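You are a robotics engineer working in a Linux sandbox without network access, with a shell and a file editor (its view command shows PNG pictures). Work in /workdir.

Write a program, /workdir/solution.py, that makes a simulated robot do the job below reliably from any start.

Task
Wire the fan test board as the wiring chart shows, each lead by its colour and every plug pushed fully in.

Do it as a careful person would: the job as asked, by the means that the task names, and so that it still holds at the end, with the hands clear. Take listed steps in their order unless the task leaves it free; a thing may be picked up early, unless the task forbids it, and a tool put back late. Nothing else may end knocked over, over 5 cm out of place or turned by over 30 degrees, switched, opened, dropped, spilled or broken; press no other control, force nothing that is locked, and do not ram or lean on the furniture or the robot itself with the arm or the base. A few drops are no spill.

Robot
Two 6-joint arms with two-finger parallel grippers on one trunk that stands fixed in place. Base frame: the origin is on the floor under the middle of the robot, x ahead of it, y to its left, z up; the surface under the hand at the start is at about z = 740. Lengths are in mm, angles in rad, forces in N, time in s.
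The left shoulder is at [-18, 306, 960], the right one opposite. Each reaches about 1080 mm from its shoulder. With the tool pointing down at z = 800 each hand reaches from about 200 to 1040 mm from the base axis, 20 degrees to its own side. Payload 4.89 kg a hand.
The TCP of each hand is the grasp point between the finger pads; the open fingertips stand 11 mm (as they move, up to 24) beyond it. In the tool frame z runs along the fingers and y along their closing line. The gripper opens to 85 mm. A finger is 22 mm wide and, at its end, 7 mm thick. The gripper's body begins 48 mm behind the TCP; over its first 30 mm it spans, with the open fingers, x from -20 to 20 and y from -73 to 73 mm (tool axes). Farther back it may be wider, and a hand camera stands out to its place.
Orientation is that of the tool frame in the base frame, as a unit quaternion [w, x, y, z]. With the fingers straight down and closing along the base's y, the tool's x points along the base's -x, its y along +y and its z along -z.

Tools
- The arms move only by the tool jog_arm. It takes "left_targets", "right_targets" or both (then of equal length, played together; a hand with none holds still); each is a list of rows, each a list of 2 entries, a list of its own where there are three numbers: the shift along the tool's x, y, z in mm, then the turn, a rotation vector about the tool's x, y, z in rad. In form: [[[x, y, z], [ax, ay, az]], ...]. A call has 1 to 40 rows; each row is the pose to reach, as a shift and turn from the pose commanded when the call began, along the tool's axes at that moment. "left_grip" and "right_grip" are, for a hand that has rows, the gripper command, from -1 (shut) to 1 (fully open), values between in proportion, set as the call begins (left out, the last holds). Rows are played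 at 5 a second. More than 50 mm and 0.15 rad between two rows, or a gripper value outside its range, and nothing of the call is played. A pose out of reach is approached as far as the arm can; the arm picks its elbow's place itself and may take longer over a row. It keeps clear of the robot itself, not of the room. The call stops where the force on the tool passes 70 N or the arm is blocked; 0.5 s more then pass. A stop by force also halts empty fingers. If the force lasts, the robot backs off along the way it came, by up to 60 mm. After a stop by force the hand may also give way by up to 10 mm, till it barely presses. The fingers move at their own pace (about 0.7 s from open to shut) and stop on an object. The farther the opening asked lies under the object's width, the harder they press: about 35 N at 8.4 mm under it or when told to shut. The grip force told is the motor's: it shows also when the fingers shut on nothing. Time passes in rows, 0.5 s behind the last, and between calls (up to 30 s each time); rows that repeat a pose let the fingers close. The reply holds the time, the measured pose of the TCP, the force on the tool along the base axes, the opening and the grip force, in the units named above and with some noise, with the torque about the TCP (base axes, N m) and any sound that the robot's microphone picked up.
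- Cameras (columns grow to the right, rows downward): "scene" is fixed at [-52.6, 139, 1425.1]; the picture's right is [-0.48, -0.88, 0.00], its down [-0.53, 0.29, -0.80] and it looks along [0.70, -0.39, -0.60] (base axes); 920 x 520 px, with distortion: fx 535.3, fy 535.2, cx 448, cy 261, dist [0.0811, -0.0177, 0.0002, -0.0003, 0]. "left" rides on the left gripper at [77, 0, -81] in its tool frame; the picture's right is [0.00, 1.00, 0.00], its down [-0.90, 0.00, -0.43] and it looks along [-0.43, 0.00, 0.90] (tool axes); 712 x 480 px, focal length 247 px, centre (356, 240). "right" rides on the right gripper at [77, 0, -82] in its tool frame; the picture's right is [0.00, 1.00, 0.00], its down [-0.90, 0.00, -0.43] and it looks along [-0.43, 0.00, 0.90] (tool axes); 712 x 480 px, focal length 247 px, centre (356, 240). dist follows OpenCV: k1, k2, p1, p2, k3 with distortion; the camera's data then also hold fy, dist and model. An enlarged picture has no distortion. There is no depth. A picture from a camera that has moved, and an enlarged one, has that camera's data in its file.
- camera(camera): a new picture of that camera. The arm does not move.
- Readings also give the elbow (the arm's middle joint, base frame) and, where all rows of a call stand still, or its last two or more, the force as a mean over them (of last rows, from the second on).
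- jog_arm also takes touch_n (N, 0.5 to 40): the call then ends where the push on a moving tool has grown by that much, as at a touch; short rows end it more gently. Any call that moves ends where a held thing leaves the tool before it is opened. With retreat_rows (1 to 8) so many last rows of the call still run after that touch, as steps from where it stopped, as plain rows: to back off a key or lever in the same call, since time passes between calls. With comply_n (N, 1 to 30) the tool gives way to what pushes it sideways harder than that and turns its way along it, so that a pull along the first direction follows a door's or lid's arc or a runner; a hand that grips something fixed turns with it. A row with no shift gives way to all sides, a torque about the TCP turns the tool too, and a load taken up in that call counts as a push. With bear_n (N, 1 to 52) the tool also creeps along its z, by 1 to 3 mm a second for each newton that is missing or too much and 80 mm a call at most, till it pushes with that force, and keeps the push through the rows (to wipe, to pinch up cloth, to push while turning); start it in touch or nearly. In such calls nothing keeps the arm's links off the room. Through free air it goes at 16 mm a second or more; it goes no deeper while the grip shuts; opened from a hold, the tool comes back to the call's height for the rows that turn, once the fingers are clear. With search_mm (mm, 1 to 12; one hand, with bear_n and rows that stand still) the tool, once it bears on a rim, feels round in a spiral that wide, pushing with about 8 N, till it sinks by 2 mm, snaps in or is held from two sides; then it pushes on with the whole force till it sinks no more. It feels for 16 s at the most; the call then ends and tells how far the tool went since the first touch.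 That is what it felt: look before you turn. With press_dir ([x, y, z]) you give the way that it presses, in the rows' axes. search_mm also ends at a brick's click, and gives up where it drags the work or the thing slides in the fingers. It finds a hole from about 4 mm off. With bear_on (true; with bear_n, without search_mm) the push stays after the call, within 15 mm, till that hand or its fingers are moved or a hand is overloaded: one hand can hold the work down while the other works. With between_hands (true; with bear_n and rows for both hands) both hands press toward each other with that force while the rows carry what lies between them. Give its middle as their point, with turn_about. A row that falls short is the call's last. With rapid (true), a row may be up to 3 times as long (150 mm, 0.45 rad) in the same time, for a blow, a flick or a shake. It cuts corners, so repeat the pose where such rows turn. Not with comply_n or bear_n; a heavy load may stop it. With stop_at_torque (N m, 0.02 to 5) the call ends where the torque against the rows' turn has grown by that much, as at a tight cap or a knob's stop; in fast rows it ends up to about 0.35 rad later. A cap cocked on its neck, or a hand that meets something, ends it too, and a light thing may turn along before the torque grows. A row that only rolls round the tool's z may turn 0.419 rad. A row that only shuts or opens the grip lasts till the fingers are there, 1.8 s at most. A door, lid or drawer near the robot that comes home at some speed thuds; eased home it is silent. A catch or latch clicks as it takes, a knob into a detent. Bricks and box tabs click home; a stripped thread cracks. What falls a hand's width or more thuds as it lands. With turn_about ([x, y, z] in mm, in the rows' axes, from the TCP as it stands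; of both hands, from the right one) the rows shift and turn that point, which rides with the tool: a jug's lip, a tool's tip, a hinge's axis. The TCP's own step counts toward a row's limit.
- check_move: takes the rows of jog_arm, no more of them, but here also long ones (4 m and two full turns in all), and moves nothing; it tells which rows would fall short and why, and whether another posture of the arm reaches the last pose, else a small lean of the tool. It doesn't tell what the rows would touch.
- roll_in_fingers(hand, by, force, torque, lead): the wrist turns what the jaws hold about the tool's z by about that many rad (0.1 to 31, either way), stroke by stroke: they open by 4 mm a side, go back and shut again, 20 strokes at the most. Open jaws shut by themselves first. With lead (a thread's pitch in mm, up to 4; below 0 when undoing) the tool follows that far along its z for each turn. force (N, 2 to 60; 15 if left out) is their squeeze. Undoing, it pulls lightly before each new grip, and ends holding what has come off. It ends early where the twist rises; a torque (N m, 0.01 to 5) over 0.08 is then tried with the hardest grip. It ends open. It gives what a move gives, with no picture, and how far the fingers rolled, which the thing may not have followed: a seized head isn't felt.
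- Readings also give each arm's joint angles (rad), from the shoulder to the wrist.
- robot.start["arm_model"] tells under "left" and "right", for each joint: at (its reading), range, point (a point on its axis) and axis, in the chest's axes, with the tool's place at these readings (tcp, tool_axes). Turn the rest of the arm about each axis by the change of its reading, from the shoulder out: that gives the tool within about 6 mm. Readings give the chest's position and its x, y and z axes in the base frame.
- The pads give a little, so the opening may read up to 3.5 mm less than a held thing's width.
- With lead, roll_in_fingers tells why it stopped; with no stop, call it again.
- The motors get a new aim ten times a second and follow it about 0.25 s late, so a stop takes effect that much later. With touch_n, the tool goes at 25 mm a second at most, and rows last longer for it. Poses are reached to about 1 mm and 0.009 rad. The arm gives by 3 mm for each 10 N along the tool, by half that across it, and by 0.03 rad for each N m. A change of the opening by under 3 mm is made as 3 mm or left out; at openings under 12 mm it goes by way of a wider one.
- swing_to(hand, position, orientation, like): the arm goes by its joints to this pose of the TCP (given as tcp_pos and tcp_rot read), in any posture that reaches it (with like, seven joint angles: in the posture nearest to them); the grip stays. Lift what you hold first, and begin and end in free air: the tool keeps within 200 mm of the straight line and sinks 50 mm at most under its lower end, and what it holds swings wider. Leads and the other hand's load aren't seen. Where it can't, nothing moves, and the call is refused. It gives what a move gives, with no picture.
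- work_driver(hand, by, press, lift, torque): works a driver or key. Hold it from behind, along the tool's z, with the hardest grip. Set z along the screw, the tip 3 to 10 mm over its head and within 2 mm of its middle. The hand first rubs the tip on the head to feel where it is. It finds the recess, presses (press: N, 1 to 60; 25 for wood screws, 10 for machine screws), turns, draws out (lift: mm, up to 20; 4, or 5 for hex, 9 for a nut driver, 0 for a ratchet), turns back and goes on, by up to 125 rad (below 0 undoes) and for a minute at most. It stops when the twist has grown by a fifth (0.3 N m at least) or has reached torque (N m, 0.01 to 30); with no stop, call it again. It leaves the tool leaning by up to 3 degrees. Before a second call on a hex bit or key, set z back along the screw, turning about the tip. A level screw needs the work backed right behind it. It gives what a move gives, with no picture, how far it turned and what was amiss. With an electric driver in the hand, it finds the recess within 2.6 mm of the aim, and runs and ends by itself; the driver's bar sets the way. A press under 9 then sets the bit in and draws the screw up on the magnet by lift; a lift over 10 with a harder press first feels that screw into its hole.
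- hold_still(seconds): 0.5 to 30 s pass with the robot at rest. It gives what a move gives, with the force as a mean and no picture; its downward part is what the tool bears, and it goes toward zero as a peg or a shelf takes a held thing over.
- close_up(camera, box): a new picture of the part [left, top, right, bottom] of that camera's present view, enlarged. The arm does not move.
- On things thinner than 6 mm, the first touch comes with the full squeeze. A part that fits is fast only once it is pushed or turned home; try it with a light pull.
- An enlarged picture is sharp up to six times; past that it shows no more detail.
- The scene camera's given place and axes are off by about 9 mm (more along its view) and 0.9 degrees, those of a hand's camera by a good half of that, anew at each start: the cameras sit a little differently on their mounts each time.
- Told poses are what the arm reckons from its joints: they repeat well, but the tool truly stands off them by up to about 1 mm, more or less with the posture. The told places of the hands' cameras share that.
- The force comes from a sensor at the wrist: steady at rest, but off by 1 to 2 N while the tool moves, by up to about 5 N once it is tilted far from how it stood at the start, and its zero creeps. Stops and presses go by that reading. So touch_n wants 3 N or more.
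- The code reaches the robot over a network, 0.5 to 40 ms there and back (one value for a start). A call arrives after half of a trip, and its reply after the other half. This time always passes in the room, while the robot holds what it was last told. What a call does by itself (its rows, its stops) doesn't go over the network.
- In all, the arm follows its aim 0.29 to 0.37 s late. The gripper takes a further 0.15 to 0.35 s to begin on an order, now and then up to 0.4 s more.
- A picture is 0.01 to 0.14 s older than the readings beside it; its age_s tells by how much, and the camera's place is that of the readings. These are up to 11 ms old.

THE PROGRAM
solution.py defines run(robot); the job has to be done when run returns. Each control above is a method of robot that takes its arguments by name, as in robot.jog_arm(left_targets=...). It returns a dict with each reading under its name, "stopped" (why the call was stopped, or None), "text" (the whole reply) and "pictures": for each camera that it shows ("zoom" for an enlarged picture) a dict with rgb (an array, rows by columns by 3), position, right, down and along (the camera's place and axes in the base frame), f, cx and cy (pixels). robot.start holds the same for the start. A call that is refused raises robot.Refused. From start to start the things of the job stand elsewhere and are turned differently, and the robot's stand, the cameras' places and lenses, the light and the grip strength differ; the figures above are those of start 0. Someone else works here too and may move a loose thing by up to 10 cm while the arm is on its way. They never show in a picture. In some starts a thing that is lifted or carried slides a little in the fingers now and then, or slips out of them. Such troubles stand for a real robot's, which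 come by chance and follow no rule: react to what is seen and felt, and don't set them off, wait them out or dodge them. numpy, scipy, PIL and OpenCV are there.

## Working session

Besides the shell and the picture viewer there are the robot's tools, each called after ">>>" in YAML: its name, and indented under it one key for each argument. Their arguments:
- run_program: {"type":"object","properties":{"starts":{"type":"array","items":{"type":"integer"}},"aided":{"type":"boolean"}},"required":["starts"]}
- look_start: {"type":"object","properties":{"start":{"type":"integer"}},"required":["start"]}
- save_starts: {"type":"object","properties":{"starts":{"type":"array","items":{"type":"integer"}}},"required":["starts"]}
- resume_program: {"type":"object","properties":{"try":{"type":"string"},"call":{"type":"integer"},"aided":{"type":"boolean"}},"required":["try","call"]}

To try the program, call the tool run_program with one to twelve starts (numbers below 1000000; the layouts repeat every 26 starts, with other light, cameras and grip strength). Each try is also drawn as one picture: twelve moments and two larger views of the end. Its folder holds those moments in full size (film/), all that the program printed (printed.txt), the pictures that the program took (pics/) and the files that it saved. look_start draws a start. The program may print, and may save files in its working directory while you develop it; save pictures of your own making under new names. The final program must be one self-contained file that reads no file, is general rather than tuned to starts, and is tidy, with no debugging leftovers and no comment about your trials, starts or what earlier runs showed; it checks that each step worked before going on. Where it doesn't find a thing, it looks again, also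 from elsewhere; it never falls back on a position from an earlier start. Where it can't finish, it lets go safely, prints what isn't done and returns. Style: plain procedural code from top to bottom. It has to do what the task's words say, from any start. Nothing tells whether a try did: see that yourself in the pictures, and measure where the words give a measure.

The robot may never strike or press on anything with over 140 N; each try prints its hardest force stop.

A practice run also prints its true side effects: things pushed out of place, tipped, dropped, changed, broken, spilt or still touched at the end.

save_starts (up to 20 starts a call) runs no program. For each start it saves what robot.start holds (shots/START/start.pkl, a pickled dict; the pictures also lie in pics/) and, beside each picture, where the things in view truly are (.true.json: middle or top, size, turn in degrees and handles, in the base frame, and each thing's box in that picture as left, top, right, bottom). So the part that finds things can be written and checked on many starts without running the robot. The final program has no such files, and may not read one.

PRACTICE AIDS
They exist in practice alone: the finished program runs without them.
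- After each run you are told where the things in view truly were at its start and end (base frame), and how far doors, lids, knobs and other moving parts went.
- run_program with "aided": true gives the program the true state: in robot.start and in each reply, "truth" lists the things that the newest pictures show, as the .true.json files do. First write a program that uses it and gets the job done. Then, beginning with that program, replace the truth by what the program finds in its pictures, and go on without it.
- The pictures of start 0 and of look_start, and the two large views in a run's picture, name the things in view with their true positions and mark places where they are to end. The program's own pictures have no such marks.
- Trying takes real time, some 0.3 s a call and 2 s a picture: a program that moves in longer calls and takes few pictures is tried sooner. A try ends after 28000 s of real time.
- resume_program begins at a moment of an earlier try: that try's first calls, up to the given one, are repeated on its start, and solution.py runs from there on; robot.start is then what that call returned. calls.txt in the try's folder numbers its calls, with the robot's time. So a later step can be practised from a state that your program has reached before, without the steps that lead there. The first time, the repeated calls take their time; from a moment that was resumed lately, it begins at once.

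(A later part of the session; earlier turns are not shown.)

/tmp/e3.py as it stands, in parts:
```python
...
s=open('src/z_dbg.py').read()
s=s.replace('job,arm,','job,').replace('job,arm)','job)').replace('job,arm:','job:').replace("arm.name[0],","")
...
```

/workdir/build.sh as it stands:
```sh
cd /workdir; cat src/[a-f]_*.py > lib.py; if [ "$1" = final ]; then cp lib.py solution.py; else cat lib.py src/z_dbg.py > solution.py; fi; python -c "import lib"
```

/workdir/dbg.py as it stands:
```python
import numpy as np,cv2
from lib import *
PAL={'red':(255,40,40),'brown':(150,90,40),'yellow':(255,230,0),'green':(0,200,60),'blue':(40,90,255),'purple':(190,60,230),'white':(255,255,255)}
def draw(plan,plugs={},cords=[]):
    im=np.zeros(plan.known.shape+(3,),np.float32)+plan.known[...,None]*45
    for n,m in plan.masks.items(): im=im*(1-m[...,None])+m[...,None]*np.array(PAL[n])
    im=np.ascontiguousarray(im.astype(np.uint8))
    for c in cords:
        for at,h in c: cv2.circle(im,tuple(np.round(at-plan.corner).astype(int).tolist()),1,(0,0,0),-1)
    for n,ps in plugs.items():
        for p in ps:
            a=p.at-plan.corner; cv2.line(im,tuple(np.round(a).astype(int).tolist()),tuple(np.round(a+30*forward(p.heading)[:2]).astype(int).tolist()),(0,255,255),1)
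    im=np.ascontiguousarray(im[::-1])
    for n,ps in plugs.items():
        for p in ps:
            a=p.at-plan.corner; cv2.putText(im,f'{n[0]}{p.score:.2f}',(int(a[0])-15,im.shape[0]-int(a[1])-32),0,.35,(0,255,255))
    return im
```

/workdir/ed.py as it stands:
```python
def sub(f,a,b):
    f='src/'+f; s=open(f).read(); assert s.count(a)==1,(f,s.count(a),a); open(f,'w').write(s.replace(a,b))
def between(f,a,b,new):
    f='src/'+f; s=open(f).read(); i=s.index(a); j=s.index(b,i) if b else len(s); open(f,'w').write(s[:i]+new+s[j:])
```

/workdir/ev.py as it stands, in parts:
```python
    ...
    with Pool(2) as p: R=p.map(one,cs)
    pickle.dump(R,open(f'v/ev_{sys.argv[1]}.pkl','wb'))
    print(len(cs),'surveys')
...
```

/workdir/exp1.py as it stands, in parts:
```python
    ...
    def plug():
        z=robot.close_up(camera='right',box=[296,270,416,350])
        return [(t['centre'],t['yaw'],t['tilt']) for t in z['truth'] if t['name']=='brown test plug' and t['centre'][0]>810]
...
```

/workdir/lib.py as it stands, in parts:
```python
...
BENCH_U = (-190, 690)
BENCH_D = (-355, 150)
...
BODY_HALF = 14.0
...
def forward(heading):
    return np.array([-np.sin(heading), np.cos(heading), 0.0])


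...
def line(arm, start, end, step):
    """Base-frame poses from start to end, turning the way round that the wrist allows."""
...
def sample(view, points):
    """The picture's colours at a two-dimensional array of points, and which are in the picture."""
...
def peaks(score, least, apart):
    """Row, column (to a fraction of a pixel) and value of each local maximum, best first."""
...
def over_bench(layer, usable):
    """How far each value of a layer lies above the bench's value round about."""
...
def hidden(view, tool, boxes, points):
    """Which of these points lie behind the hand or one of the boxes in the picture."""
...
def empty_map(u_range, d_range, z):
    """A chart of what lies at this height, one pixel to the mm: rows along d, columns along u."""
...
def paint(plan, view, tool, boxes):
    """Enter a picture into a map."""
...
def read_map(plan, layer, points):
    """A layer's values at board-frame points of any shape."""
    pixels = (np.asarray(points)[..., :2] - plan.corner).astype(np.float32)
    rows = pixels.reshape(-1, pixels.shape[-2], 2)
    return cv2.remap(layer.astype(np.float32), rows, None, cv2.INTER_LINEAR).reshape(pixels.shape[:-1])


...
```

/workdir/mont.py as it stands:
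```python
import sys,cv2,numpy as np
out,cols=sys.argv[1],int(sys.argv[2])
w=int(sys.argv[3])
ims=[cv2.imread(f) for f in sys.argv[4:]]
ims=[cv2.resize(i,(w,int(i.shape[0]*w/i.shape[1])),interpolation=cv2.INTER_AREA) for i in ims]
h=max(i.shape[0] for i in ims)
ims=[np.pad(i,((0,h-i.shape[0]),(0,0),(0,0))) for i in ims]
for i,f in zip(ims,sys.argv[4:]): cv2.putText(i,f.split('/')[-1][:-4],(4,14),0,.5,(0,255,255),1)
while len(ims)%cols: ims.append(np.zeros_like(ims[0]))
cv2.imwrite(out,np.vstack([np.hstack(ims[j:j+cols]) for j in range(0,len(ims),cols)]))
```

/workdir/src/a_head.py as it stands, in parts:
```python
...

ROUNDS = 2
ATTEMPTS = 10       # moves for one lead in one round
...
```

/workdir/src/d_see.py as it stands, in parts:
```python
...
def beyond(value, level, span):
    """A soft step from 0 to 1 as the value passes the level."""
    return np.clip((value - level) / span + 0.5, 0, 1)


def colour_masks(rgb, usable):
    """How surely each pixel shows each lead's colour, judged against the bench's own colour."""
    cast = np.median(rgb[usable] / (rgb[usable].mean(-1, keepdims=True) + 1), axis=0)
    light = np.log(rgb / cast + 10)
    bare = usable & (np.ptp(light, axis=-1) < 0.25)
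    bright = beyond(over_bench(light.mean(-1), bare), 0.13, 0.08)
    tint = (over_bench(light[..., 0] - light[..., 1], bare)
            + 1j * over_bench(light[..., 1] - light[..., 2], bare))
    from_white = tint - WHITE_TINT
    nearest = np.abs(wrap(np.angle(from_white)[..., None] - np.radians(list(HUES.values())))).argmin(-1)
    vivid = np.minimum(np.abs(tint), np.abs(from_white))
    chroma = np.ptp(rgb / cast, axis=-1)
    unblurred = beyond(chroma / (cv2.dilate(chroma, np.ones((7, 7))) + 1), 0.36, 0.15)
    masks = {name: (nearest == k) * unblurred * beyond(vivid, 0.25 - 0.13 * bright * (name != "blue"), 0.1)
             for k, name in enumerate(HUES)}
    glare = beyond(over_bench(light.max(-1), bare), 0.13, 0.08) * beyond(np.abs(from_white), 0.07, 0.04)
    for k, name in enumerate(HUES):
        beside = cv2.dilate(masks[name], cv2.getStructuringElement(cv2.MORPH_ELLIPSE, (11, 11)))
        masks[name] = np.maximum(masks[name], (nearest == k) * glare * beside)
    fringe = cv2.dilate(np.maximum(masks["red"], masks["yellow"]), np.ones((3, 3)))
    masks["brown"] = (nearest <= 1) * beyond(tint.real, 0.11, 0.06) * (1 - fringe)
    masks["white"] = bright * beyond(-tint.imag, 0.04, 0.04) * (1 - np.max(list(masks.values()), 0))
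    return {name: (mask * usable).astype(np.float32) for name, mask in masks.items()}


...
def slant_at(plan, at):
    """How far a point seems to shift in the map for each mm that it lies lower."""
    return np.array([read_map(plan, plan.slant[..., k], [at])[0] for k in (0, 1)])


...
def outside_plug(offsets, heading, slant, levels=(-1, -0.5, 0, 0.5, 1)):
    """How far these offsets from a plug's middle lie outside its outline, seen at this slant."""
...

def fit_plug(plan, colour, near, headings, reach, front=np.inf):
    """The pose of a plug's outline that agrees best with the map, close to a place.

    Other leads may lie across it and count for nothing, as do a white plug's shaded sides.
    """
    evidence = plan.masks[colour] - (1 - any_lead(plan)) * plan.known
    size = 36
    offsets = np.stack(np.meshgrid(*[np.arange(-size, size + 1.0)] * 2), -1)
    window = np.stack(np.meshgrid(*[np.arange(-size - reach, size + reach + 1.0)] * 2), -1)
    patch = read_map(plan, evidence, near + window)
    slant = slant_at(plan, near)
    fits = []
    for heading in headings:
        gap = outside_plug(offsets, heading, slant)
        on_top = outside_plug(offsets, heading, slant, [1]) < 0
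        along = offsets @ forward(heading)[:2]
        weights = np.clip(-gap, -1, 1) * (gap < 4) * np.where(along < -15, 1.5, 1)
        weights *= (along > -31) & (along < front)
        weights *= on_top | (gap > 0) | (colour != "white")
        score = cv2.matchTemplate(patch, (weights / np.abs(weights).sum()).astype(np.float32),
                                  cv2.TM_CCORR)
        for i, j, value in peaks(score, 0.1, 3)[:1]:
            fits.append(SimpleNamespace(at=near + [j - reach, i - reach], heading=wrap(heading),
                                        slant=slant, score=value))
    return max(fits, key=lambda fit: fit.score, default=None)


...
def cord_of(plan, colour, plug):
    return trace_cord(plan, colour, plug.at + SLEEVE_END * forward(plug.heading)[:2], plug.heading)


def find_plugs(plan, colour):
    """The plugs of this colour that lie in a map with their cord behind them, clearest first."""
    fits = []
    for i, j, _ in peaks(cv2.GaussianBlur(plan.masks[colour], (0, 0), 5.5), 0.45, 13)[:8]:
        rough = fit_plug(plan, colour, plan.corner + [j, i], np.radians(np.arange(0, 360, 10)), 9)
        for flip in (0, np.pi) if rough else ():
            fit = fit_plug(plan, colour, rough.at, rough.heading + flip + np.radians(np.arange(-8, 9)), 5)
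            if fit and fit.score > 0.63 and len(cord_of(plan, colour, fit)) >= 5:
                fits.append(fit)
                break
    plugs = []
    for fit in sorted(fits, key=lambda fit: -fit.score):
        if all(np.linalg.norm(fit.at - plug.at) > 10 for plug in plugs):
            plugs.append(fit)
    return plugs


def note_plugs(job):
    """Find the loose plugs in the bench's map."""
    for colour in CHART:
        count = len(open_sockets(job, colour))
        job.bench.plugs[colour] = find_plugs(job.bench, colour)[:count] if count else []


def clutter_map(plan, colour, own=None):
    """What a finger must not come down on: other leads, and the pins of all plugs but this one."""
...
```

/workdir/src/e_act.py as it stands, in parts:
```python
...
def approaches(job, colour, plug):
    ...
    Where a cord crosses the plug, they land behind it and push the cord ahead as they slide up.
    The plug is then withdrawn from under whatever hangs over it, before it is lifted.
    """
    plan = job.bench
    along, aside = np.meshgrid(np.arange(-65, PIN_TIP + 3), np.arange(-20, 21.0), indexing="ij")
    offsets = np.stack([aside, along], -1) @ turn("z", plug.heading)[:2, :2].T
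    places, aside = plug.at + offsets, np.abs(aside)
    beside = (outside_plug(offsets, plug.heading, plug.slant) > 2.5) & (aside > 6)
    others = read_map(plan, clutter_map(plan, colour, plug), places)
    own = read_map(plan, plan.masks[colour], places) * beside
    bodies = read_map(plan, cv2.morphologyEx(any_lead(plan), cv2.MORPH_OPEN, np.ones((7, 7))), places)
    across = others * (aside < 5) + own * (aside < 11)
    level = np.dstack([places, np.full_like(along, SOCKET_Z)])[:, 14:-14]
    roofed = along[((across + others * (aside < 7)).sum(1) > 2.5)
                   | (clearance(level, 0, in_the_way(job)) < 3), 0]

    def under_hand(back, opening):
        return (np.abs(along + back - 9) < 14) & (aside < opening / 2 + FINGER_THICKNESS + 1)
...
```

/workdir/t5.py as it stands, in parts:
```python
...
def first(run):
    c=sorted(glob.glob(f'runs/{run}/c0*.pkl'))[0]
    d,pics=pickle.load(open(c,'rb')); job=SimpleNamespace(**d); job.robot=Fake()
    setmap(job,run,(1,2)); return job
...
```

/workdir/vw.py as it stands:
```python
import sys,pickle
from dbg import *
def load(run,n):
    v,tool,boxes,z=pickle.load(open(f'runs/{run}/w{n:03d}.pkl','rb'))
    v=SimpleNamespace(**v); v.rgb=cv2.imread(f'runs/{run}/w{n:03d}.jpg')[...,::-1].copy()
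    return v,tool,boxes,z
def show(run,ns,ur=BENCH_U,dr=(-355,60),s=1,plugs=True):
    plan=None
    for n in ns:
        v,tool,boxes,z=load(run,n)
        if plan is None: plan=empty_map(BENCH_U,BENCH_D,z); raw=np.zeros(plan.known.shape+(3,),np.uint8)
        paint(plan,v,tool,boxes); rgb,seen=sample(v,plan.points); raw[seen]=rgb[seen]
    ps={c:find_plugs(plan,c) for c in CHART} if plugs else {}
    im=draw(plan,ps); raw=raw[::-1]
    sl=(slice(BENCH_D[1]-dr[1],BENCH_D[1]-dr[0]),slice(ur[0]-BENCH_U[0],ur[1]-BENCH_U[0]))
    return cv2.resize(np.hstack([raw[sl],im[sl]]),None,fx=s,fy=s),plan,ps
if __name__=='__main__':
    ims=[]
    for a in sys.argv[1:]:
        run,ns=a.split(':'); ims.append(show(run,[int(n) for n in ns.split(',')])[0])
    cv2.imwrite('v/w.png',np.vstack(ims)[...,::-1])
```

```bash
cd /workdir && cat > px.py <<'E'
import sys
from vw import *
def px(run,n,ats):
    v,tool,boxes,z=load(run,n)
    plan=empty_map(BENCH_U,BENCH_D,z); rgb,seen=sample(v,plan.points)
    usable=seen&~hidden(v,tool,boxes,plan.points)
    cast = np.median(rgb[usable] / (rgb[usable].mean(-1, keepdims=True) + 1), axis=0)
    print(run,n,'bench',np.median(rgb[usable],0),'cast',cast.round(3))
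    for at in ats:
        j,i=(np.array(at)-plan.corner).astype(int)
        print(at,rgb[i-2:i+3,j-2:j+3].reshape(-1,3).mean(0).round(0), rgb[i-2:i+3,j-2:j+3].reshape(-1,3).max(0), 'near',np.median(rgb[i-30:i+30,j-30:j+30].reshape(-1,3),0))
for n in (52,54,70): px('018_start22',n,[(-28,-164),(-76,-162)])
E
python px.py
```

```text
018_start22 52 bench [126. 141. 137.] cast [0.924 1.04  1.015]
(-28, -164) [200. 236. 244.] [213. 248. 255.] near [122. 138. 134.]
(-76, -162) [189. 223. 229.] [213. 249. 255.] near [127. 144. 141.]
018_start22 54 bench [142. 160. 157.] cast [0.922 1.042 1.017]
(-28, -164) [223. 254. 254.] [225. 255. 255.] near [135. 152. 148.]
(-76, -162) [224. 254. 254.] [225. 255. 255.] near [139. 157. 154.]
018_start22 70 bench [136. 152. 148.] cast [0.924 1.042 1.016]
(-28, -164) [214. 245. 245.] [226. 255. 255.] near [132. 149. 145.]
(-76, -162) [203. 234. 234.] [227. 255. 255.] near [137. 155. 152.]
```

```bash
cd /workdir && cat > px2.py <<'E'
import sys,glob,re
from vw import *
seen_=set()
for f in sorted(glob.glob('runs/01[2-8]_start*/log.txt'),reverse=True):
    run=f.split('/')[1]; k=run.split('start')[1]
    if k in seen_: continue
    t=open(f).read()
    m=re.search(r'closer \S+ \S+ w (\d+)\n(?:.*unconf.*\n)?[^\n]*plug_in \((-?\d+) (-?\d+) h(-?\d+) s(\S+)\) (SWITCH 1|MOTOR LOW)',t)
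    if not m: continue
    seen_.add(k)
    v,tool,boxes,z=load(run,int(m[1])); at=np.array([float(m[2]),float(m[3])]); h=np.radians(int(m[4]))
    plan=empty_map(BENCH_U,BENCH_D,z); rgb,seen=sample(v,plan.points)
    usable=seen&~hidden(v,tool,boxes,plan.points)
    cast = np.median(rgb[usable] / (rgb[usable].mean(-1, keepdims=True) + 1), axis=0)
    light=np.log(rgb/cast+10); bare = usable & (np.ptp(light, axis=-1) < 0.25)
    b=over_bench(light.mean(-1),bare); tr=over_bench(light[...,0]-light[...,1],bare); ti=over_bench(light[...,1]-light[...,2],bare)
    def rd(p): return [read_map(plan,l,p).mean() for l in (b,tr,ti)]
    body=at+np.outer(np.arange(-9,10,3),forward(h)[:2]); pin=at+np.outer(np.arange(18,26,2),forward(h)[:2])
    j,i=(at-plan.corner).astype(int)
    print(run,m[5],'bench',np.median(rgb[usable],0).astype(int),'plug',rgb[i,j].astype(int),np.round(rd(body),2),'pin',np.round(rd(pin),2))
E
python px2.py; grep -n "plug_in" runs/018_start22/log.txt | cut -c1-130
```

```text
018_start9 0.95 bench [159 140 114] plug [231 226 223] [ 0.55 -0.09 -0.18] pin [-0.24  0.01 -0.07]
018_start22 0.94 bench [126 142 139] plug [199 242 254] [ 0.57 -0.06 -0.08] pin [ 0.04  0.01 -0.11]
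018_start21 0.97 bench [152 141 127] plug [249 248 243] [ 0.58 -0.06 -0.08] pin [-0.21 -0.02 -0.09]
018_start20 0.96 bench [167 151 126] plug [253 255 254] [ 0.53 -0.1  -0.17] pin [-0.05  0.   -0.1 ]
018_start19 0.97 bench [160 148 125] plug [254 254 252] [ 0.53 -0.07 -0.13] pin [-0.09 -0.01 -0.12]
018_start18 0.75 bench [170 167 157] plug [254 254 254] [ 0.48 -0.01 -0.06] pin [ 0.05 -0.01 -0.09]
018_start17 0.99 bench [191 164 136] plug [255 254 255] [ 0.45 -0.14 -0.17] pin [-0.09 -0.01 -0.1 ]
018_start16 0.99 bench [166 159 145] plug [253 255 254] [ 0.42 -0.03 -0.07] pin [ 0.11 -0.03 -0.09]
018_start15 0.95 bench [172 147 117] plug [254 255 250] [ 0.63 -0.17 -0.2 ] pin [-0.   -0.02 -0.12]
018_start12 0.97 bench [172 159 147] plug [249 248 254] [ 0.49 -0.07 -0.09] pin [ 0.02  0.   -0.12]
017_start4 0.96 bench [164 149 128] plug [255 255 255] [ 0.58 -0.09 -0.13] pin [-0.12  0.   -0.1 ]
017_start3 0.98 bench [178 164 144] plug [254 255 255] [ 0.47 -0.07 -0.12] pin [-0.   -0.02 -0.11]
017_start13 0.96 bench [181 165 138] plug [254 254 254] [ 0.47 -0.08 -0.17] pin [ 0.15 -0.04 -0.11]
017_start11 0.96 bench [127 120 100] plug [222 226 225] [ 0.65 -0.08 -0.16] pin [ 0.01 -0.01 -0.13]
5:  35.8  plug_in (129 -114 h-33 s0.97) SWITCH IN tilt 0.35 roll -0.00  op 24 slide 0 wd 6 cost 0.02
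17:  88.3  plug_in (175 -142 h4 s0.91) SUPPLY L tilt 0.35 roll -0.00  op 18 slide 0 wd 17 cost 1.00
27: 128.8  plug_in (65 -103 h14 s0.98) MOTOR HIGH tilt 0.35 roll -0.00  op 24 cost 0.00
37: 170.2  plug_in (25 -112 h63 s0.95) SWITCH 3 tilt 0.35 roll 0.15  op 24 slide 0 wd 9 cost 0.15
47: 211.4  plug_in (201 -57 h-10 s0.96) MOTOR MED tilt 0.35 roll -0.00  op 24 slide 0 wd 18 cost 0.00
57: 247.8  plug_in (153 -46 h-9 s0.81) SWITCH 2 tilt 0.35 roll -0.00  op 24 slide 0 wd 26 cost 2.45
88: 354.8  plug_in (231 -54 h-33 s0.86) SWITCH 2 tilt 0.35 roll -0.00  op 24 cost 0.01
98: 397.9  plug_in (442 -85 h0 s0.98) SUPPLY N tilt 0.35 roll -0.00  op 24 slide 0 wd 18 cost 0.00
108: 439.0  plug_in (471 -86 h-51 s0.96) MOTOR COM tilt 0.35 roll -0.00  op 24 cost 0.00
118: 482.7  plug_in (544 -122 h34 s0.97) MOTOR AUX tilt 0.35 roll -0.00  op 24 slide 0 wd 18 cost 0.00
128: 520.8  plug_in (579 -83 h-41 s0.95) CAPACITOR A tilt 0.35 roll -0.00  op 24 slide 0 wd 10 cost 0.00
138: 560.8  plug_in (386 -128 h-4 s0.96) CAPACITOR B tilt 0.35 roll -0.00  op 24 slide 0 wd 18 cost 0.00
148: 598.0  plug_in (340 -116 h45 s0.96) MOTOR MAIN tilt 0.35 roll -0.00  op 24 slide 0 wd 17 cost 0.00
227: 874.9  plug_in (-28 -164 h-2 s0.94) MOTOR LOW tilt 0.22 roll -0.00  op 24 lean 0.25 cost 1.28
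```

```bash
cd /workdir && python ev.py base 3 && cat > p.py <<'E'
from ed import *
sub('d_see.py','''    bright = beyond(over_bench(light.mean(-1), bare), 0.13, 0.08)
''','''    lightness = over_bench(light.mean(-1), bare)
    bright = beyond(lightness, 0.13, 0.08)
''')
sub('d_see.py','''    masks["white"] = bright * beyond(-tint.imag, 0.04, 0.04) * (1 - np.max(list(masks.values()), 0))
''','''    overexposed = beyond(lightness, 0.3, 0.08) * beyond(-tint.imag, -0.03, 0.04)
    masks["white"] = (np.maximum(bright * beyond(-tint.imag, 0.04, 0.04), overexposed)
                      * (1 - np.max(list(masks.values()), 0)))
''')
sub('e_act.py','''    others = read_map(plan, clutter_map(plan, colour, plug), places)
''','''    pin = (along > BODY_HALF) & (aside < 4)
    others = read_map(plan, clutter_map(plan, colour, plug), places) * ~pin
''')
E
python p.py && sh build.sh && python ev.py w1 3 && python vw.py 018_start22:54 018_start22:70,71
```

```text
304 surveys
brown 69 mean 0.904 p10 0.77 miss 9 ['2_10:44', '6_9:12', '6_9:40', '6_9:213', '6_9:249', '6_9:285', '6_9:312'] extra 0 []
blue 178 mean 0.934 p10 0.92 miss 0 [] extra 1 ['6_1:23']
white 497 mean 0.957 p10 0.93 miss 16 ['2_10:44', '6_2:83', '6_3:89', '6_4:172', '8_18:11', '8_18:20', '8_18:29'] extra 2 ['6_9:312', '7_9:62']
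yellow 272 mean 0.861 p10 0.77 miss 51 ['2_10:44', '2_5:65', '3_10:11', '3_10:20', '3_10:29', '3_10:38', '3_14:47'] extra 3 ['2_6:29', '6_12:69', '6_2:35']
red 291 mean 0.905 p10 0.83 miss 26 ['2_10:44', '2_5:11', '2_5:20', '3_2:8', '3_2:17', '3_2:27', '3_2:36'] extra 3 ['6_4:41', '7_16:52', '7_16:61']
green 290 mean 0.901 p10 0.74 miss 55 ['6_11:35', '6_12:14', '6_12:69', '6_12:80', '6_12:91', '6_12:110', '6_12:119'] extra 11 ['6_11:8', '6_12:5', '6_12:101', '6_12:133']
purple 298 mean 0.916 p10 0.89 miss 2 ['2_10:44', '2_5:20'] extra 0 []
Still running in the background as job /tmp/bash_jobs.1000/df7f11d370e0 (pid 5835).
```

```bash
cd /workdir; cat /tmp/bash_jobs.1000/df7f11d370e0/stdout | tail -9; cat /tmp/bash_jobs.1000/df7f11d370e0/rc; grep -n "overexposed" src/d_see.py; grep -n "~pin" src/e_act.py
```

```text
purple 298 mean 0.916 p10 0.89 miss 2 ['2_10:44', '2_5:20'] extra 0 []
304 surveys
brown 69 mean 0.904 p10 0.77 miss 9 ['2_10:44', '6_9:12', '6_9:40', '6_9:213', '6_9:249', '6_9:285', '6_9:312'] extra 0 []
blue 178 mean 0.934 p10 0.92 miss 0 [] extra 1 ['6_1:23']
white 514 mean 0.958 p10 0.94 miss 6 ['2_10:44', '6_2:83', '6_3:89', '6_4:172', '8_18:20', '8_18:29'] extra 2 ['6_9:312', '7_9:62']
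yellow 272 mean 0.859 p10 0.77 miss 51 ['2_10:44', '2_5:65', '3_10:11', '3_10:20', '3_10:29', '3_10:38', '3_14:47'] extra 3 ['2_6:29', '6_12:69', '6_2:35']
red 291 mean 0.905 p10 0.83 miss 26 ['2_10:44', '2_5:11', '2_5:20', '3_2:8', '3_2:17', '3_2:27', '3_2:36'] extra 3 ['6_4:41', '7_16:52', '7_16:61']
green 290 mean 0.901 p10 0.74 miss 55 ['6_11:35', '6_12:14', '6_12:69', '6_12:80', '6_12:91', '6_12:110', '6_12:119'] extra 11 ['6_11:8', '6_12:5', '6_12:101', '6_12:133']
purple 298 mean 0.915 p10 0.89 miss 2 ['2_10:44', '2_5:20'] extra 0 []
0
39:    overexposed = beyond(lightness, 0.3, 0.08) * beyond(-tint.imag, -0.03, 0.04)
40:    masks["white"] = (np.maximum(bright * beyond(-tint.imag, 0.04, 0.04), overexposed)
107:    others = read_map(plan, clutter_map(plan, colour, plug), places) * ~pin
```

View /workdir/v/w.png

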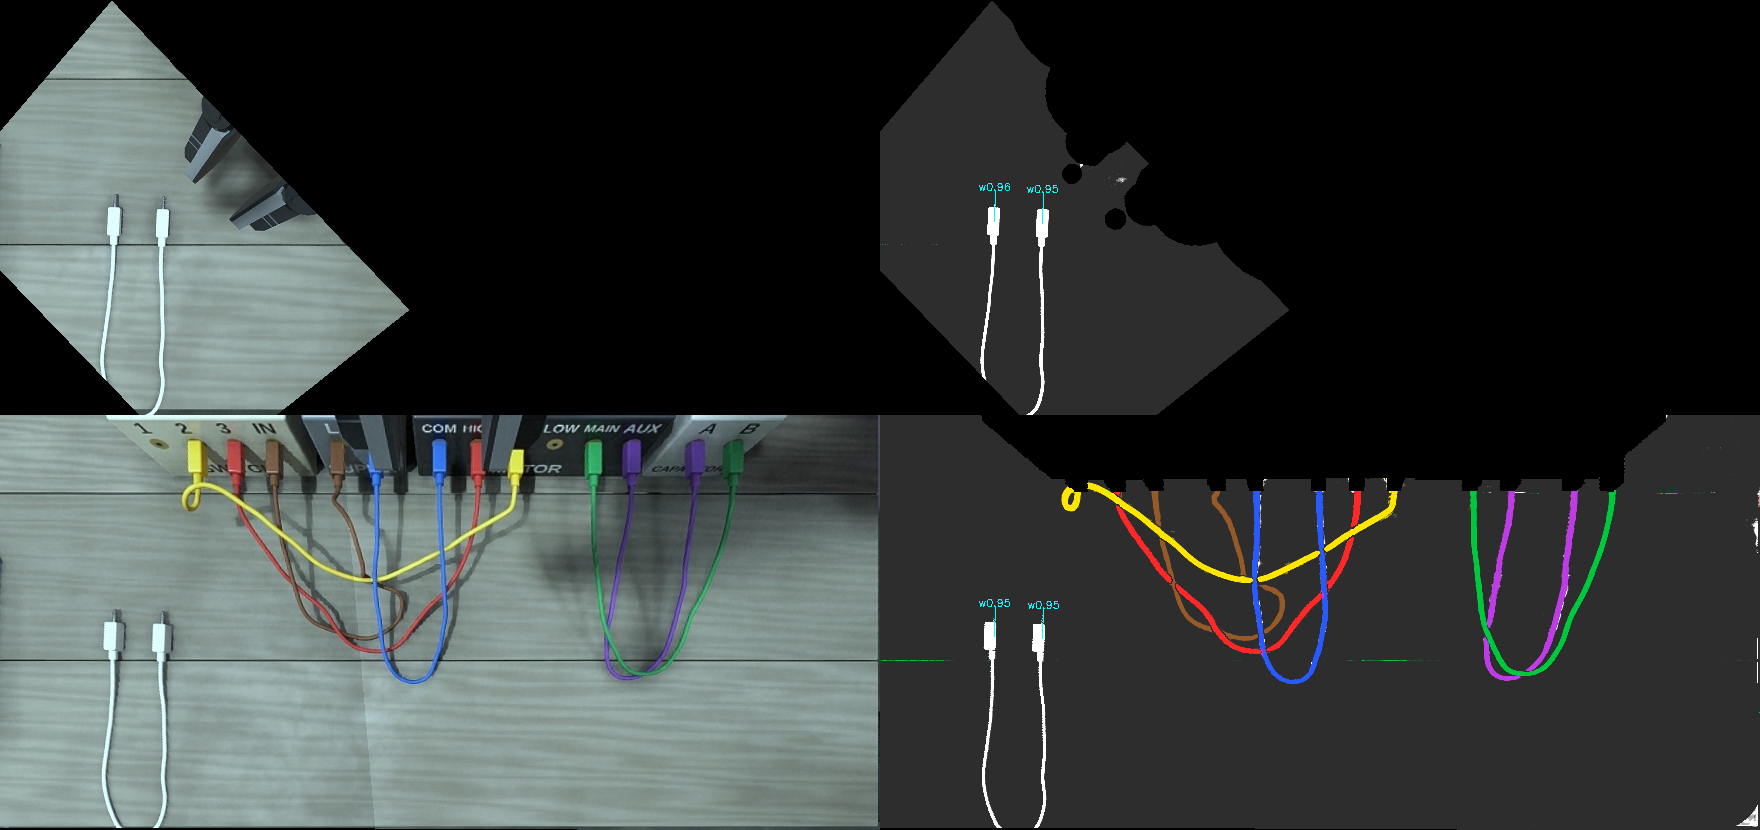

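```bash
cd /workdir && for k in 16 19 17 18; do echo "== $k"; python lg.py 018_start$k | grep -E "LAY|ASIDE|STOP|FAILED|MOVED|ROW|unconf|EMPTY" | cut -c1-170; done
```

```text
== 16
 352.9 ASIDE | lay l0 aside to [160.0, -230.0] h99 cost 2.23
 374.1 MOVED MOTOR AUX | landed [(172 -226 h99 s0.95), (492 -61 h-46 s0.93)]
 467.0 mv STOP bear_n: 12 at [417.1, -28.5, 77.8] to F [0.7, -0.7, 0.8] op 12.2 the right: [1.3, -4.6, 3.1] | SANK | push False h 9 2.5/22 7.5/13 8.3/21 8.7/31 12.3/33 16
 478.4 ASIDE | lay l0 aside to [360.0, -230.0] h101 cost 0.60
 494.8 MOVED MOTOR AUX | landed [(369 -228 h100 s0.96)]
 653.8 ROW w 43 [None, None]
 653.8 LAY green [(305 -117 h-17 s0.69)] c303 w38 | lay l55 lift to [-20.0, -90.0] h55 cost 4.05 | landed [(23 -63 h18 s0.80), (235 -81 h11 s0.78)]
 717.1 mv STOP touch_n: 3.5 at [239.2, -109.7, 34.8] to [238.6, -107.4, 27.1] F [0.2, 1.2, 2.7] op 17.6 TOUCH
 720.6 FAILED CAPACITOR B
 773.1 LAY green [(189 -107 h63 s0.80)] c370 w52 | lay l65 lift to [560.0, -230.0] h-97 cost 2.37 | landed [(560 -199 h-79 s0.93)]
 886.1 LAY white [(-114 -139 h10 s0.98), (-67 -130 h10 s0.97)] c414 w58 | lay l215 drag to [9.0, -192.0] h83 cost 7.88 | landed [(9 -170 h70 s0.97), (45 -136 h70 s0.96)]
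1019.0 ROW w 68 [0.1, 0.3, 1.2, -0.1, -0.4, -0.4, -0.1, 0.3, 0.5, 0.4, -0.7, -0.1, 0.2, 0.1]
== 19
 65.2 LAY brown [(83 -94 h38 s0.92)] c33 w5 | lay l15 lift to [80.0, -170.0] h64 cost 0.90 | landed [(75 -169 h72 s0.94)]
 491.0 LAY red [(37 -105 h-4 s0.93), (61 -107 h-15 s0.91)] c240 w38 | lay l105 drag to [75.0, -207.0] h33 cost 4.38 | landed [(92 -201 h27 s0.68)]
 544.5 FAILED MOTOR HIGH
 567.6 FAILED MOTOR HIGH
 570.9 LAY red [(81 -211 h36 s0.66), (109 -244 h24 s0.64)] c289 w49 | lay l15 lift to [600.0, -130.0] h-33 cost 2.93 | landed [(569 -85 h15 s0.94), (601 -86 h-7 s0.92)]
 638.2 mv STOP touch_n: 3.5 at [571.7, -96.3, 30.1] to [571.6, -95.5, 27.1] F [0.6, -1.2, 0.1] op 24.4 TOUCH
 645.7 ASIDE | lay l0 aside to [300.0, -230.0] h84 cost 2.27
 665.9 MOVED SWITCH 3 | landed [(304 -235 h109 s0.98), (570 -113 h-21 s0.92)]
 798.6 ASIDE | lay l0 aside to [320.0, -170.0] h-56 cost 2.66
 825.1 MOVED MOTOR LOW | landed [(320 -168 h-60 s0.98), (3 -108 h54 s0.98)]
 911.5 ROW w 71 [-1.0, -0.6, -0.8, -1.2, -1.0, -1.4, -0.1, -0.7, 0.1, -0.9, -0.4, -0.5, -0.4, -0.8]
== 17
 369.9 LAY red [(-10 -50 h-17 s0.90), (36 -27 h-10 s0.84)] c197 w32 | lay l35 lift to [320.0, -230.0] h-63 cost 2.46 | landed [(320 -230 h-69 s0.98), (51 -110 h38 s0.93)]
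 620.8 ASIDE | lay l0 aside to [340.0, -110.0] h-73 cost 2.07
 645.8 MOVED MOTOR LOW | landed [(-16 -82 h66 s0.97), (343 -108 h-74 s0.97)]
 688.0 mv STOP bear_n: 12 at [349.7, -31.4, 77.1] to F [0.6, -0.8, -0.4] op 12.0 the right: [1.0, -3.3, 1.6] | SANK | push False h 13 2.8/22 8.0/12 8.3/24 8.4/33 8.9/44 1
 697.1 ASIDE | lay l0 aside to [360.0, -230.0] h-52 cost 1.98
 713.0 MOVED MOTOR LOW | landed [(354 -233 h-56 s0.98), (89 -138 h29 s0.83)]
 800.1 ROW w 60 [-0.6, -0.5, 1.1, -0.5, -0.4, -0.4, -0.8, -0.5, -0.1, 0.1, -1.7, -1.1, 0.7, -1.2]
== 18
 459.4 ROW w 37 [None, None]
 523.2 ROW w 44 [None]
 523.2 LAY white [] c258 w40
 526.0 unconfirmed 0 False | landed []
 541.4 ROW w 51 [None]
 541.4 LAY white [] c277 w47 | lay l205 drag to [259.0, -281.0] h132 cost 9.71 | landed []
 602.1 ROW w 58 [None]
 602.1 LAY white [] c305 w54 | lay l25 lift to [100.0, -230.0] h95 cost 0.82 | landed [(143 -222 h104 s0.66)]
 692.0 ROW w 68 [None, None]
 692.0 LAY green [(374 -132 h-5 s0.76)] c356 w64 | lay l25 lift to [560.0, -130.0] h-50 cost 1.15 | landed [(360 -101 h28 s0.94), (560 -129 h-49 s0.93)]
 803.0 ROW w 78 [-1.2, -0.2, -0.5, -0.8, -1.1, -1.0, -0.4, 1.0, 0.1, -0.2, -1.0, 0.4, -0.5, -0.7]
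```

```bash
cd /workdir && cat raw.py | head -30; python raw.py 3 2.6 180 420 -230 -20 018_start16:37,38 018_start18:63,64 018_start18:65 && cp v/w.png v/a.png && python raw.py 3 2.6 -20 220 -290 -80 018_start19:42,43 018_start19:44 018_start19:47 && python mont.py v/b.png 1 1800 v/a.png v/w.png
```

```text
from vw import *
# raw.py cols scale u0 u1 d0 d1 RUN:n,m ...
cols=int(sys.argv[1]); s=float(sys.argv[2]); u0,u1,d0,d1=map(int,sys.argv[3:7]); ims=[]
for a in sys.argv[7:]:
    run,ns=a.split(':'); plan=empty_map((u0,u1),(d0,d1),6); raw=np.zeros(plan.known.shape+(3,),np.uint8)
    for n in ns.split(','):
        v,tool,boxes,z=load(run,int(n)); rgb,seen=sample(v,plan.points); raw[seen]=rgb[seen]
    raw=cv2.resize(np.ascontiguousarray(raw[::-1]),None,fx=s,fy=s,interpolation=cv2.INTER_AREA)
    cv2.putText(raw,a[4:],(4,14),0,.45,(255,0,255),1); ims.append(np.pad(raw,((1,1),(1,1),(0,0))))
while len(ims)%cols: ims.append(ims[0]*0)
cv2.imwrite('v/w.png',np.vstack([np.hstack(ims[i:i+cols]) for i in range(0,len(ims),cols)])[...,::-1])
```

View /workdir/v/b.png

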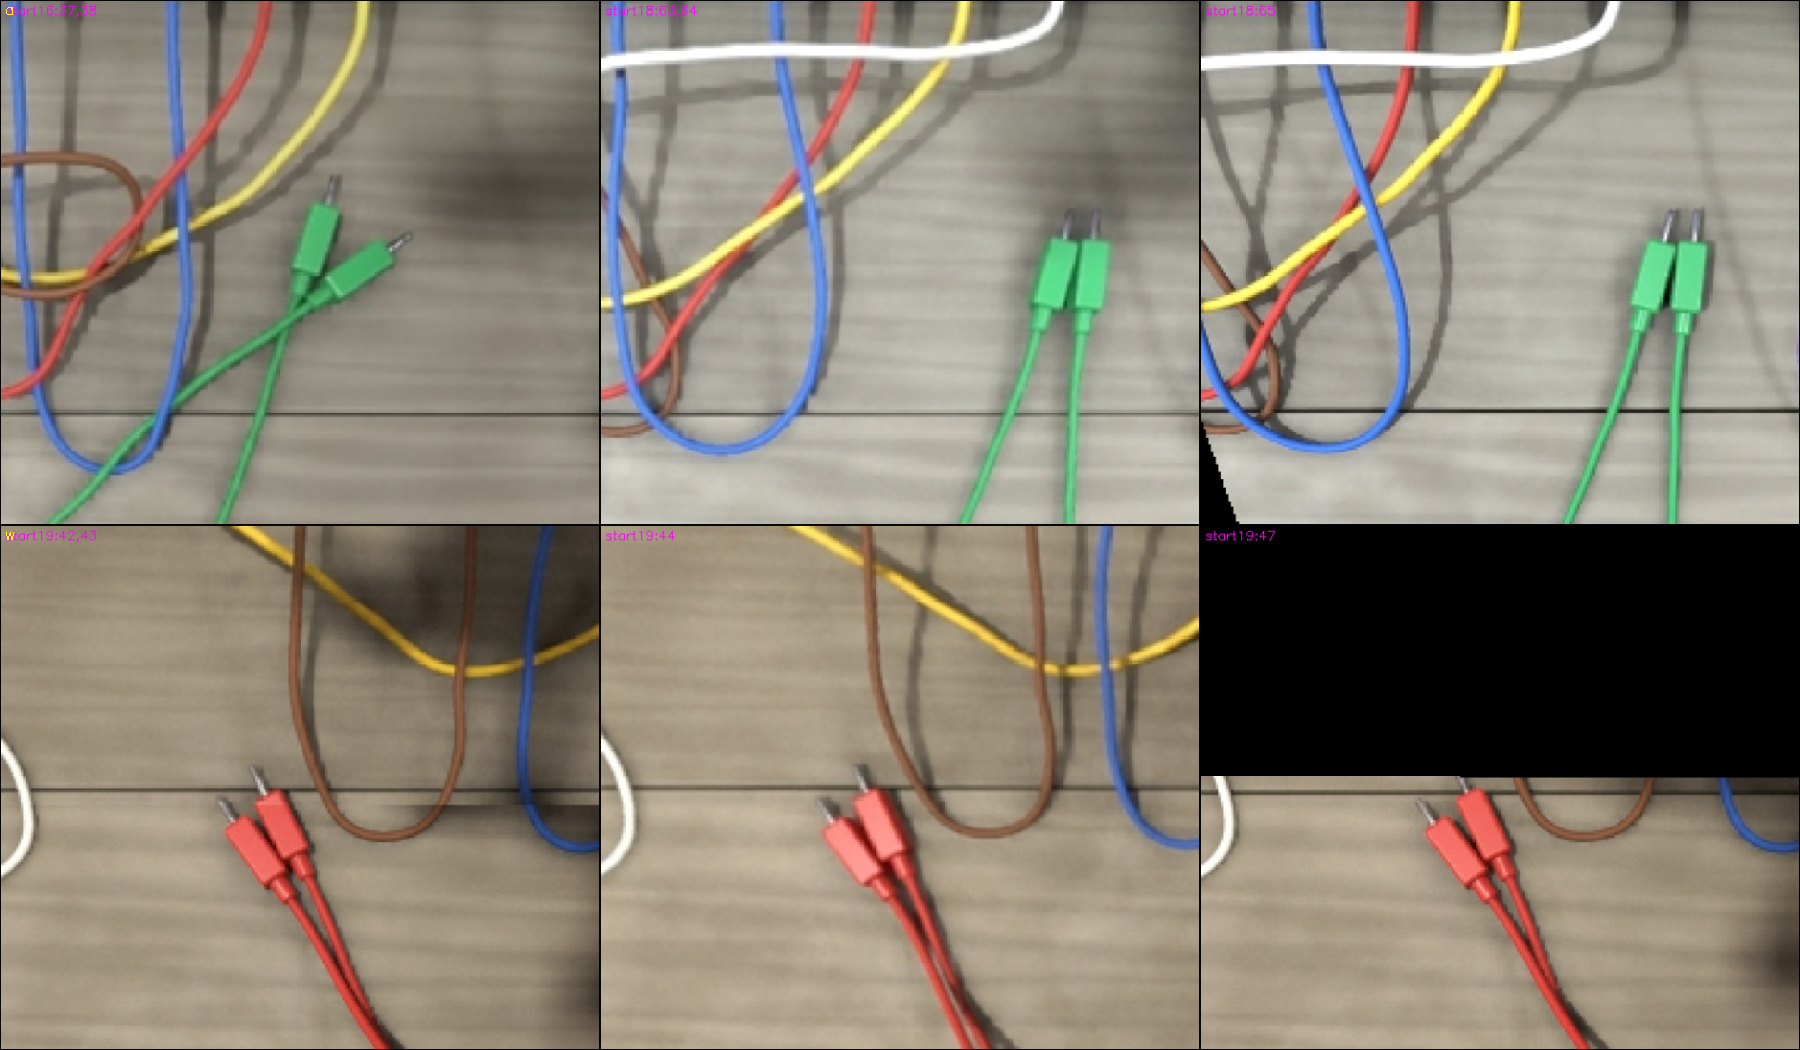

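```bash
cd /workdir && cat > p.py <<'E'
from ed import *
sub('d_see.py','''def fit_plug(plan, colour, near, headings, reach, front=np.inf):
    """The pose of a plug's outline that agrees best with the map, close to a place.

    Other leads may lie across it and count for nothing, as do a white plug's shaded sides.
    """''','''def fit_plug(plan, colour, near, headings, reach, front=np.inf, twin=None):
    """The pose of a plug's outline that agrees best with the map, close to a place.

    Other leads across it count for nothing, nor do its twin beside it or a white plug's shaded sides.
    """''')
sub('d_see.py','''    slant = slant_at(plan, near)
    fits = []
''','''    if twin:
        patch *= outside_plug(near + window - twin.at, twin.heading, twin.slant) > 1
    slant = slant_at(plan, near)
    fits = []
''')
between('d_see.py','def find_plugs(','def note_plugs','''def plug_near(plan, colour, near, reach, twin=None):
    """The likeliest plug round about a place that has its cord behind it, or None."""
    rough = fit_plug(plan, colour, near, np.radians(np.arange(0, 360, 10)), reach, twin=twin)
    for flip in (0, np.pi) if rough else ():
        headings = rough.heading + flip + np.radians(np.arange(-8, 9))
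        fit = fit_plug(plan, colour, rough.at, headings, 5, twin=twin)
        if fit and fit.score > 0.5 and len(cord_of(plan, colour, fit)) >= 5:
            return fit
    return None


def find_plugs(plan, colour):
    """The plugs of this colour that lie in a map, clearest first. An unclear one may be one of a pair."""
    fits = []
    for i, j, _ in peaks(cv2.GaussianBlur(plan.masks[colour], (0, 0), 5.5), 0.45, 13)[:8]:
        fit = plug_near(plan, colour, plan.corner + [j, i], 9)
        twin = fit and fit.score < 0.85 and plug_near(plan, colour, fit.at, 30, fit)
        fits += [fit, twin, twin and plug_near(plan, colour, fit.at, 9, twin)]
    plugs = []
    for fit in sorted(filter(None, fits), key=lambda fit: -fit.score):
        if fit.score > 0.63 and all(np.linalg.norm(fit.at - plug.at) > 10 for plug in plugs):
            plugs.append(fit)
    return plugs


''')
sub('a_head.py','ROUNDS = 2','ROUNDS = 3')
E
cat ed.py; python p.py && sh build.sh && grep -n -A3 "return plugs" src/d_see.py && timeout 560 python ev.py tw 3
```

```text
def sub(f,a,b):
    f='src/'+f; s=open(f).read(); assert s.count(a)==1,(f,s.count(a),a); open(f,'w').write(s.replace(a,b))
def between(f,a,b,new):
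    f='src/'+f; s=open(f).read(); i=s.index(a); j=s.index(b,i) if b else len(s); open(f,'w').write(s[:i]+new+s[j:])
189:    return plugs
190-
191-
192-def note_plugs(job):
304 surveys
brown 69 mean 0.904 p10 0.77 miss 9 ['2_10:44', '6_9:12', '6_9:40', '6_9:213', '6_9:249', '6_9:285', '6_9:312'] extra 0 []
blue 178 mean 0.934 p10 0.92 miss 0 [] extra 1 ['6_1:23']
white 514 mean 0.958 p10 0.94 miss 6 ['2_10:44', '6_2:83', '6_3:89', '6_4:172', '8_18:20', '8_18:29'] extra 2 ['6_9:312', '7_9:62']
yellow 284 mean 0.855 p10 0.76 miss 43 ['2_10:44', '6_3:14', '6_3:23', '6_3:38', '6_3:56', '6_3:74', '6_3:89'] extra 3 ['2_6:29', '6_12:69', '6_2:35']
red 295 mean 0.905 p10 0.85 miss 22 ['2_10:44', '2_5:11', '2_5:20', '6_11:8', '6_11:17', '6_11:26', '6_11:35'] extra 4 ['6_4:41', '7_16:52', '7_16:61', '8_19:49']
green 330 mean 0.895 p10 0.77 miss 24 ['6_3:141', '6_3:174', '6_3:207', '6_9:61', '6_9:78', '6_9:111', '6_9:144'] extra 16 ['6_11:8', '6_12:5', '6_12:24', '6_12:36']
purple 299 mean 0.915 p10 0.89 miss 1 ['2_10:44'] extra 0 []
```

```bash
cd /workdir && cat > evs.py <<'E'
import sys,pickle
from vw import *
R=pickle.load(open(f'v/ev_{sys.argv[1]}.pkl','rb')); tiles=[]; done=set()
for c,r in R:
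    for col,(w,ps) in r.items():
        if len(ps)!=w and (c[0],col) not in done and c[0]>='016':
            done.add((c[0],col))
            plan=empty_map(BENCH_U,BENCH_D,6); raw=np.zeros(plan.known.shape+(3,),np.uint8)
            for k in (c[1]-1,c[1]):
                v,tool,boxes,z=load(c[0],k); paint(plan,v,tool,boxes); rgb,seen=sample(v,plan.points); raw[seen]=rgb[seen]
            pk=peaks(cv2.GaussianBlur(plan.masks[col],(0,0),5.5),0.2,13)
            pk=[p for p in pk if all(np.hypot(*(plan.corner+[p[1],p[0]]-q[:2]))>20 for q in ps[:w])] or pk
            ctr=(plan.corner+[pk[0][1],pk[0][0]] if pk else np.array([250,-100])) if len(ps)<w else np.array(ps[w][:2])
            im=cv2.resize(raw,None,fx=2,fy=2)
            for q in ps:
                a=(np.array(q[:2])-plan.corner)*2; b=a+56*forward(q[2])[:2]; cv2.line(im,a.astype(int).tolist(),b.astype(int).tolist(),(0,255,255),1)
            j,i=((ctr-plan.corner)*2).astype(int); im=np.pad(im,((130,130),(130,130),(0,0)))[i+10:i+250,j+10:j+250][::-1].copy()
            cv2.putText(im,f'{c[0][1:3]}_{c[0][9:]}:{c[1]} {col} {len(ps)}/{w}',(3,14),0,.45,(255,0,255),1); tiles.append(im)
while len(tiles)%7: tiles.append(tiles[0]*0)
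cv2.imwrite('v/w.png',np.vstack([np.hstack(tiles[i:i+7]) for i in range(0,len(tiles),7)])[...,::-1]); print(len(tiles))
E
python evs.py tw
```

```text
35
```

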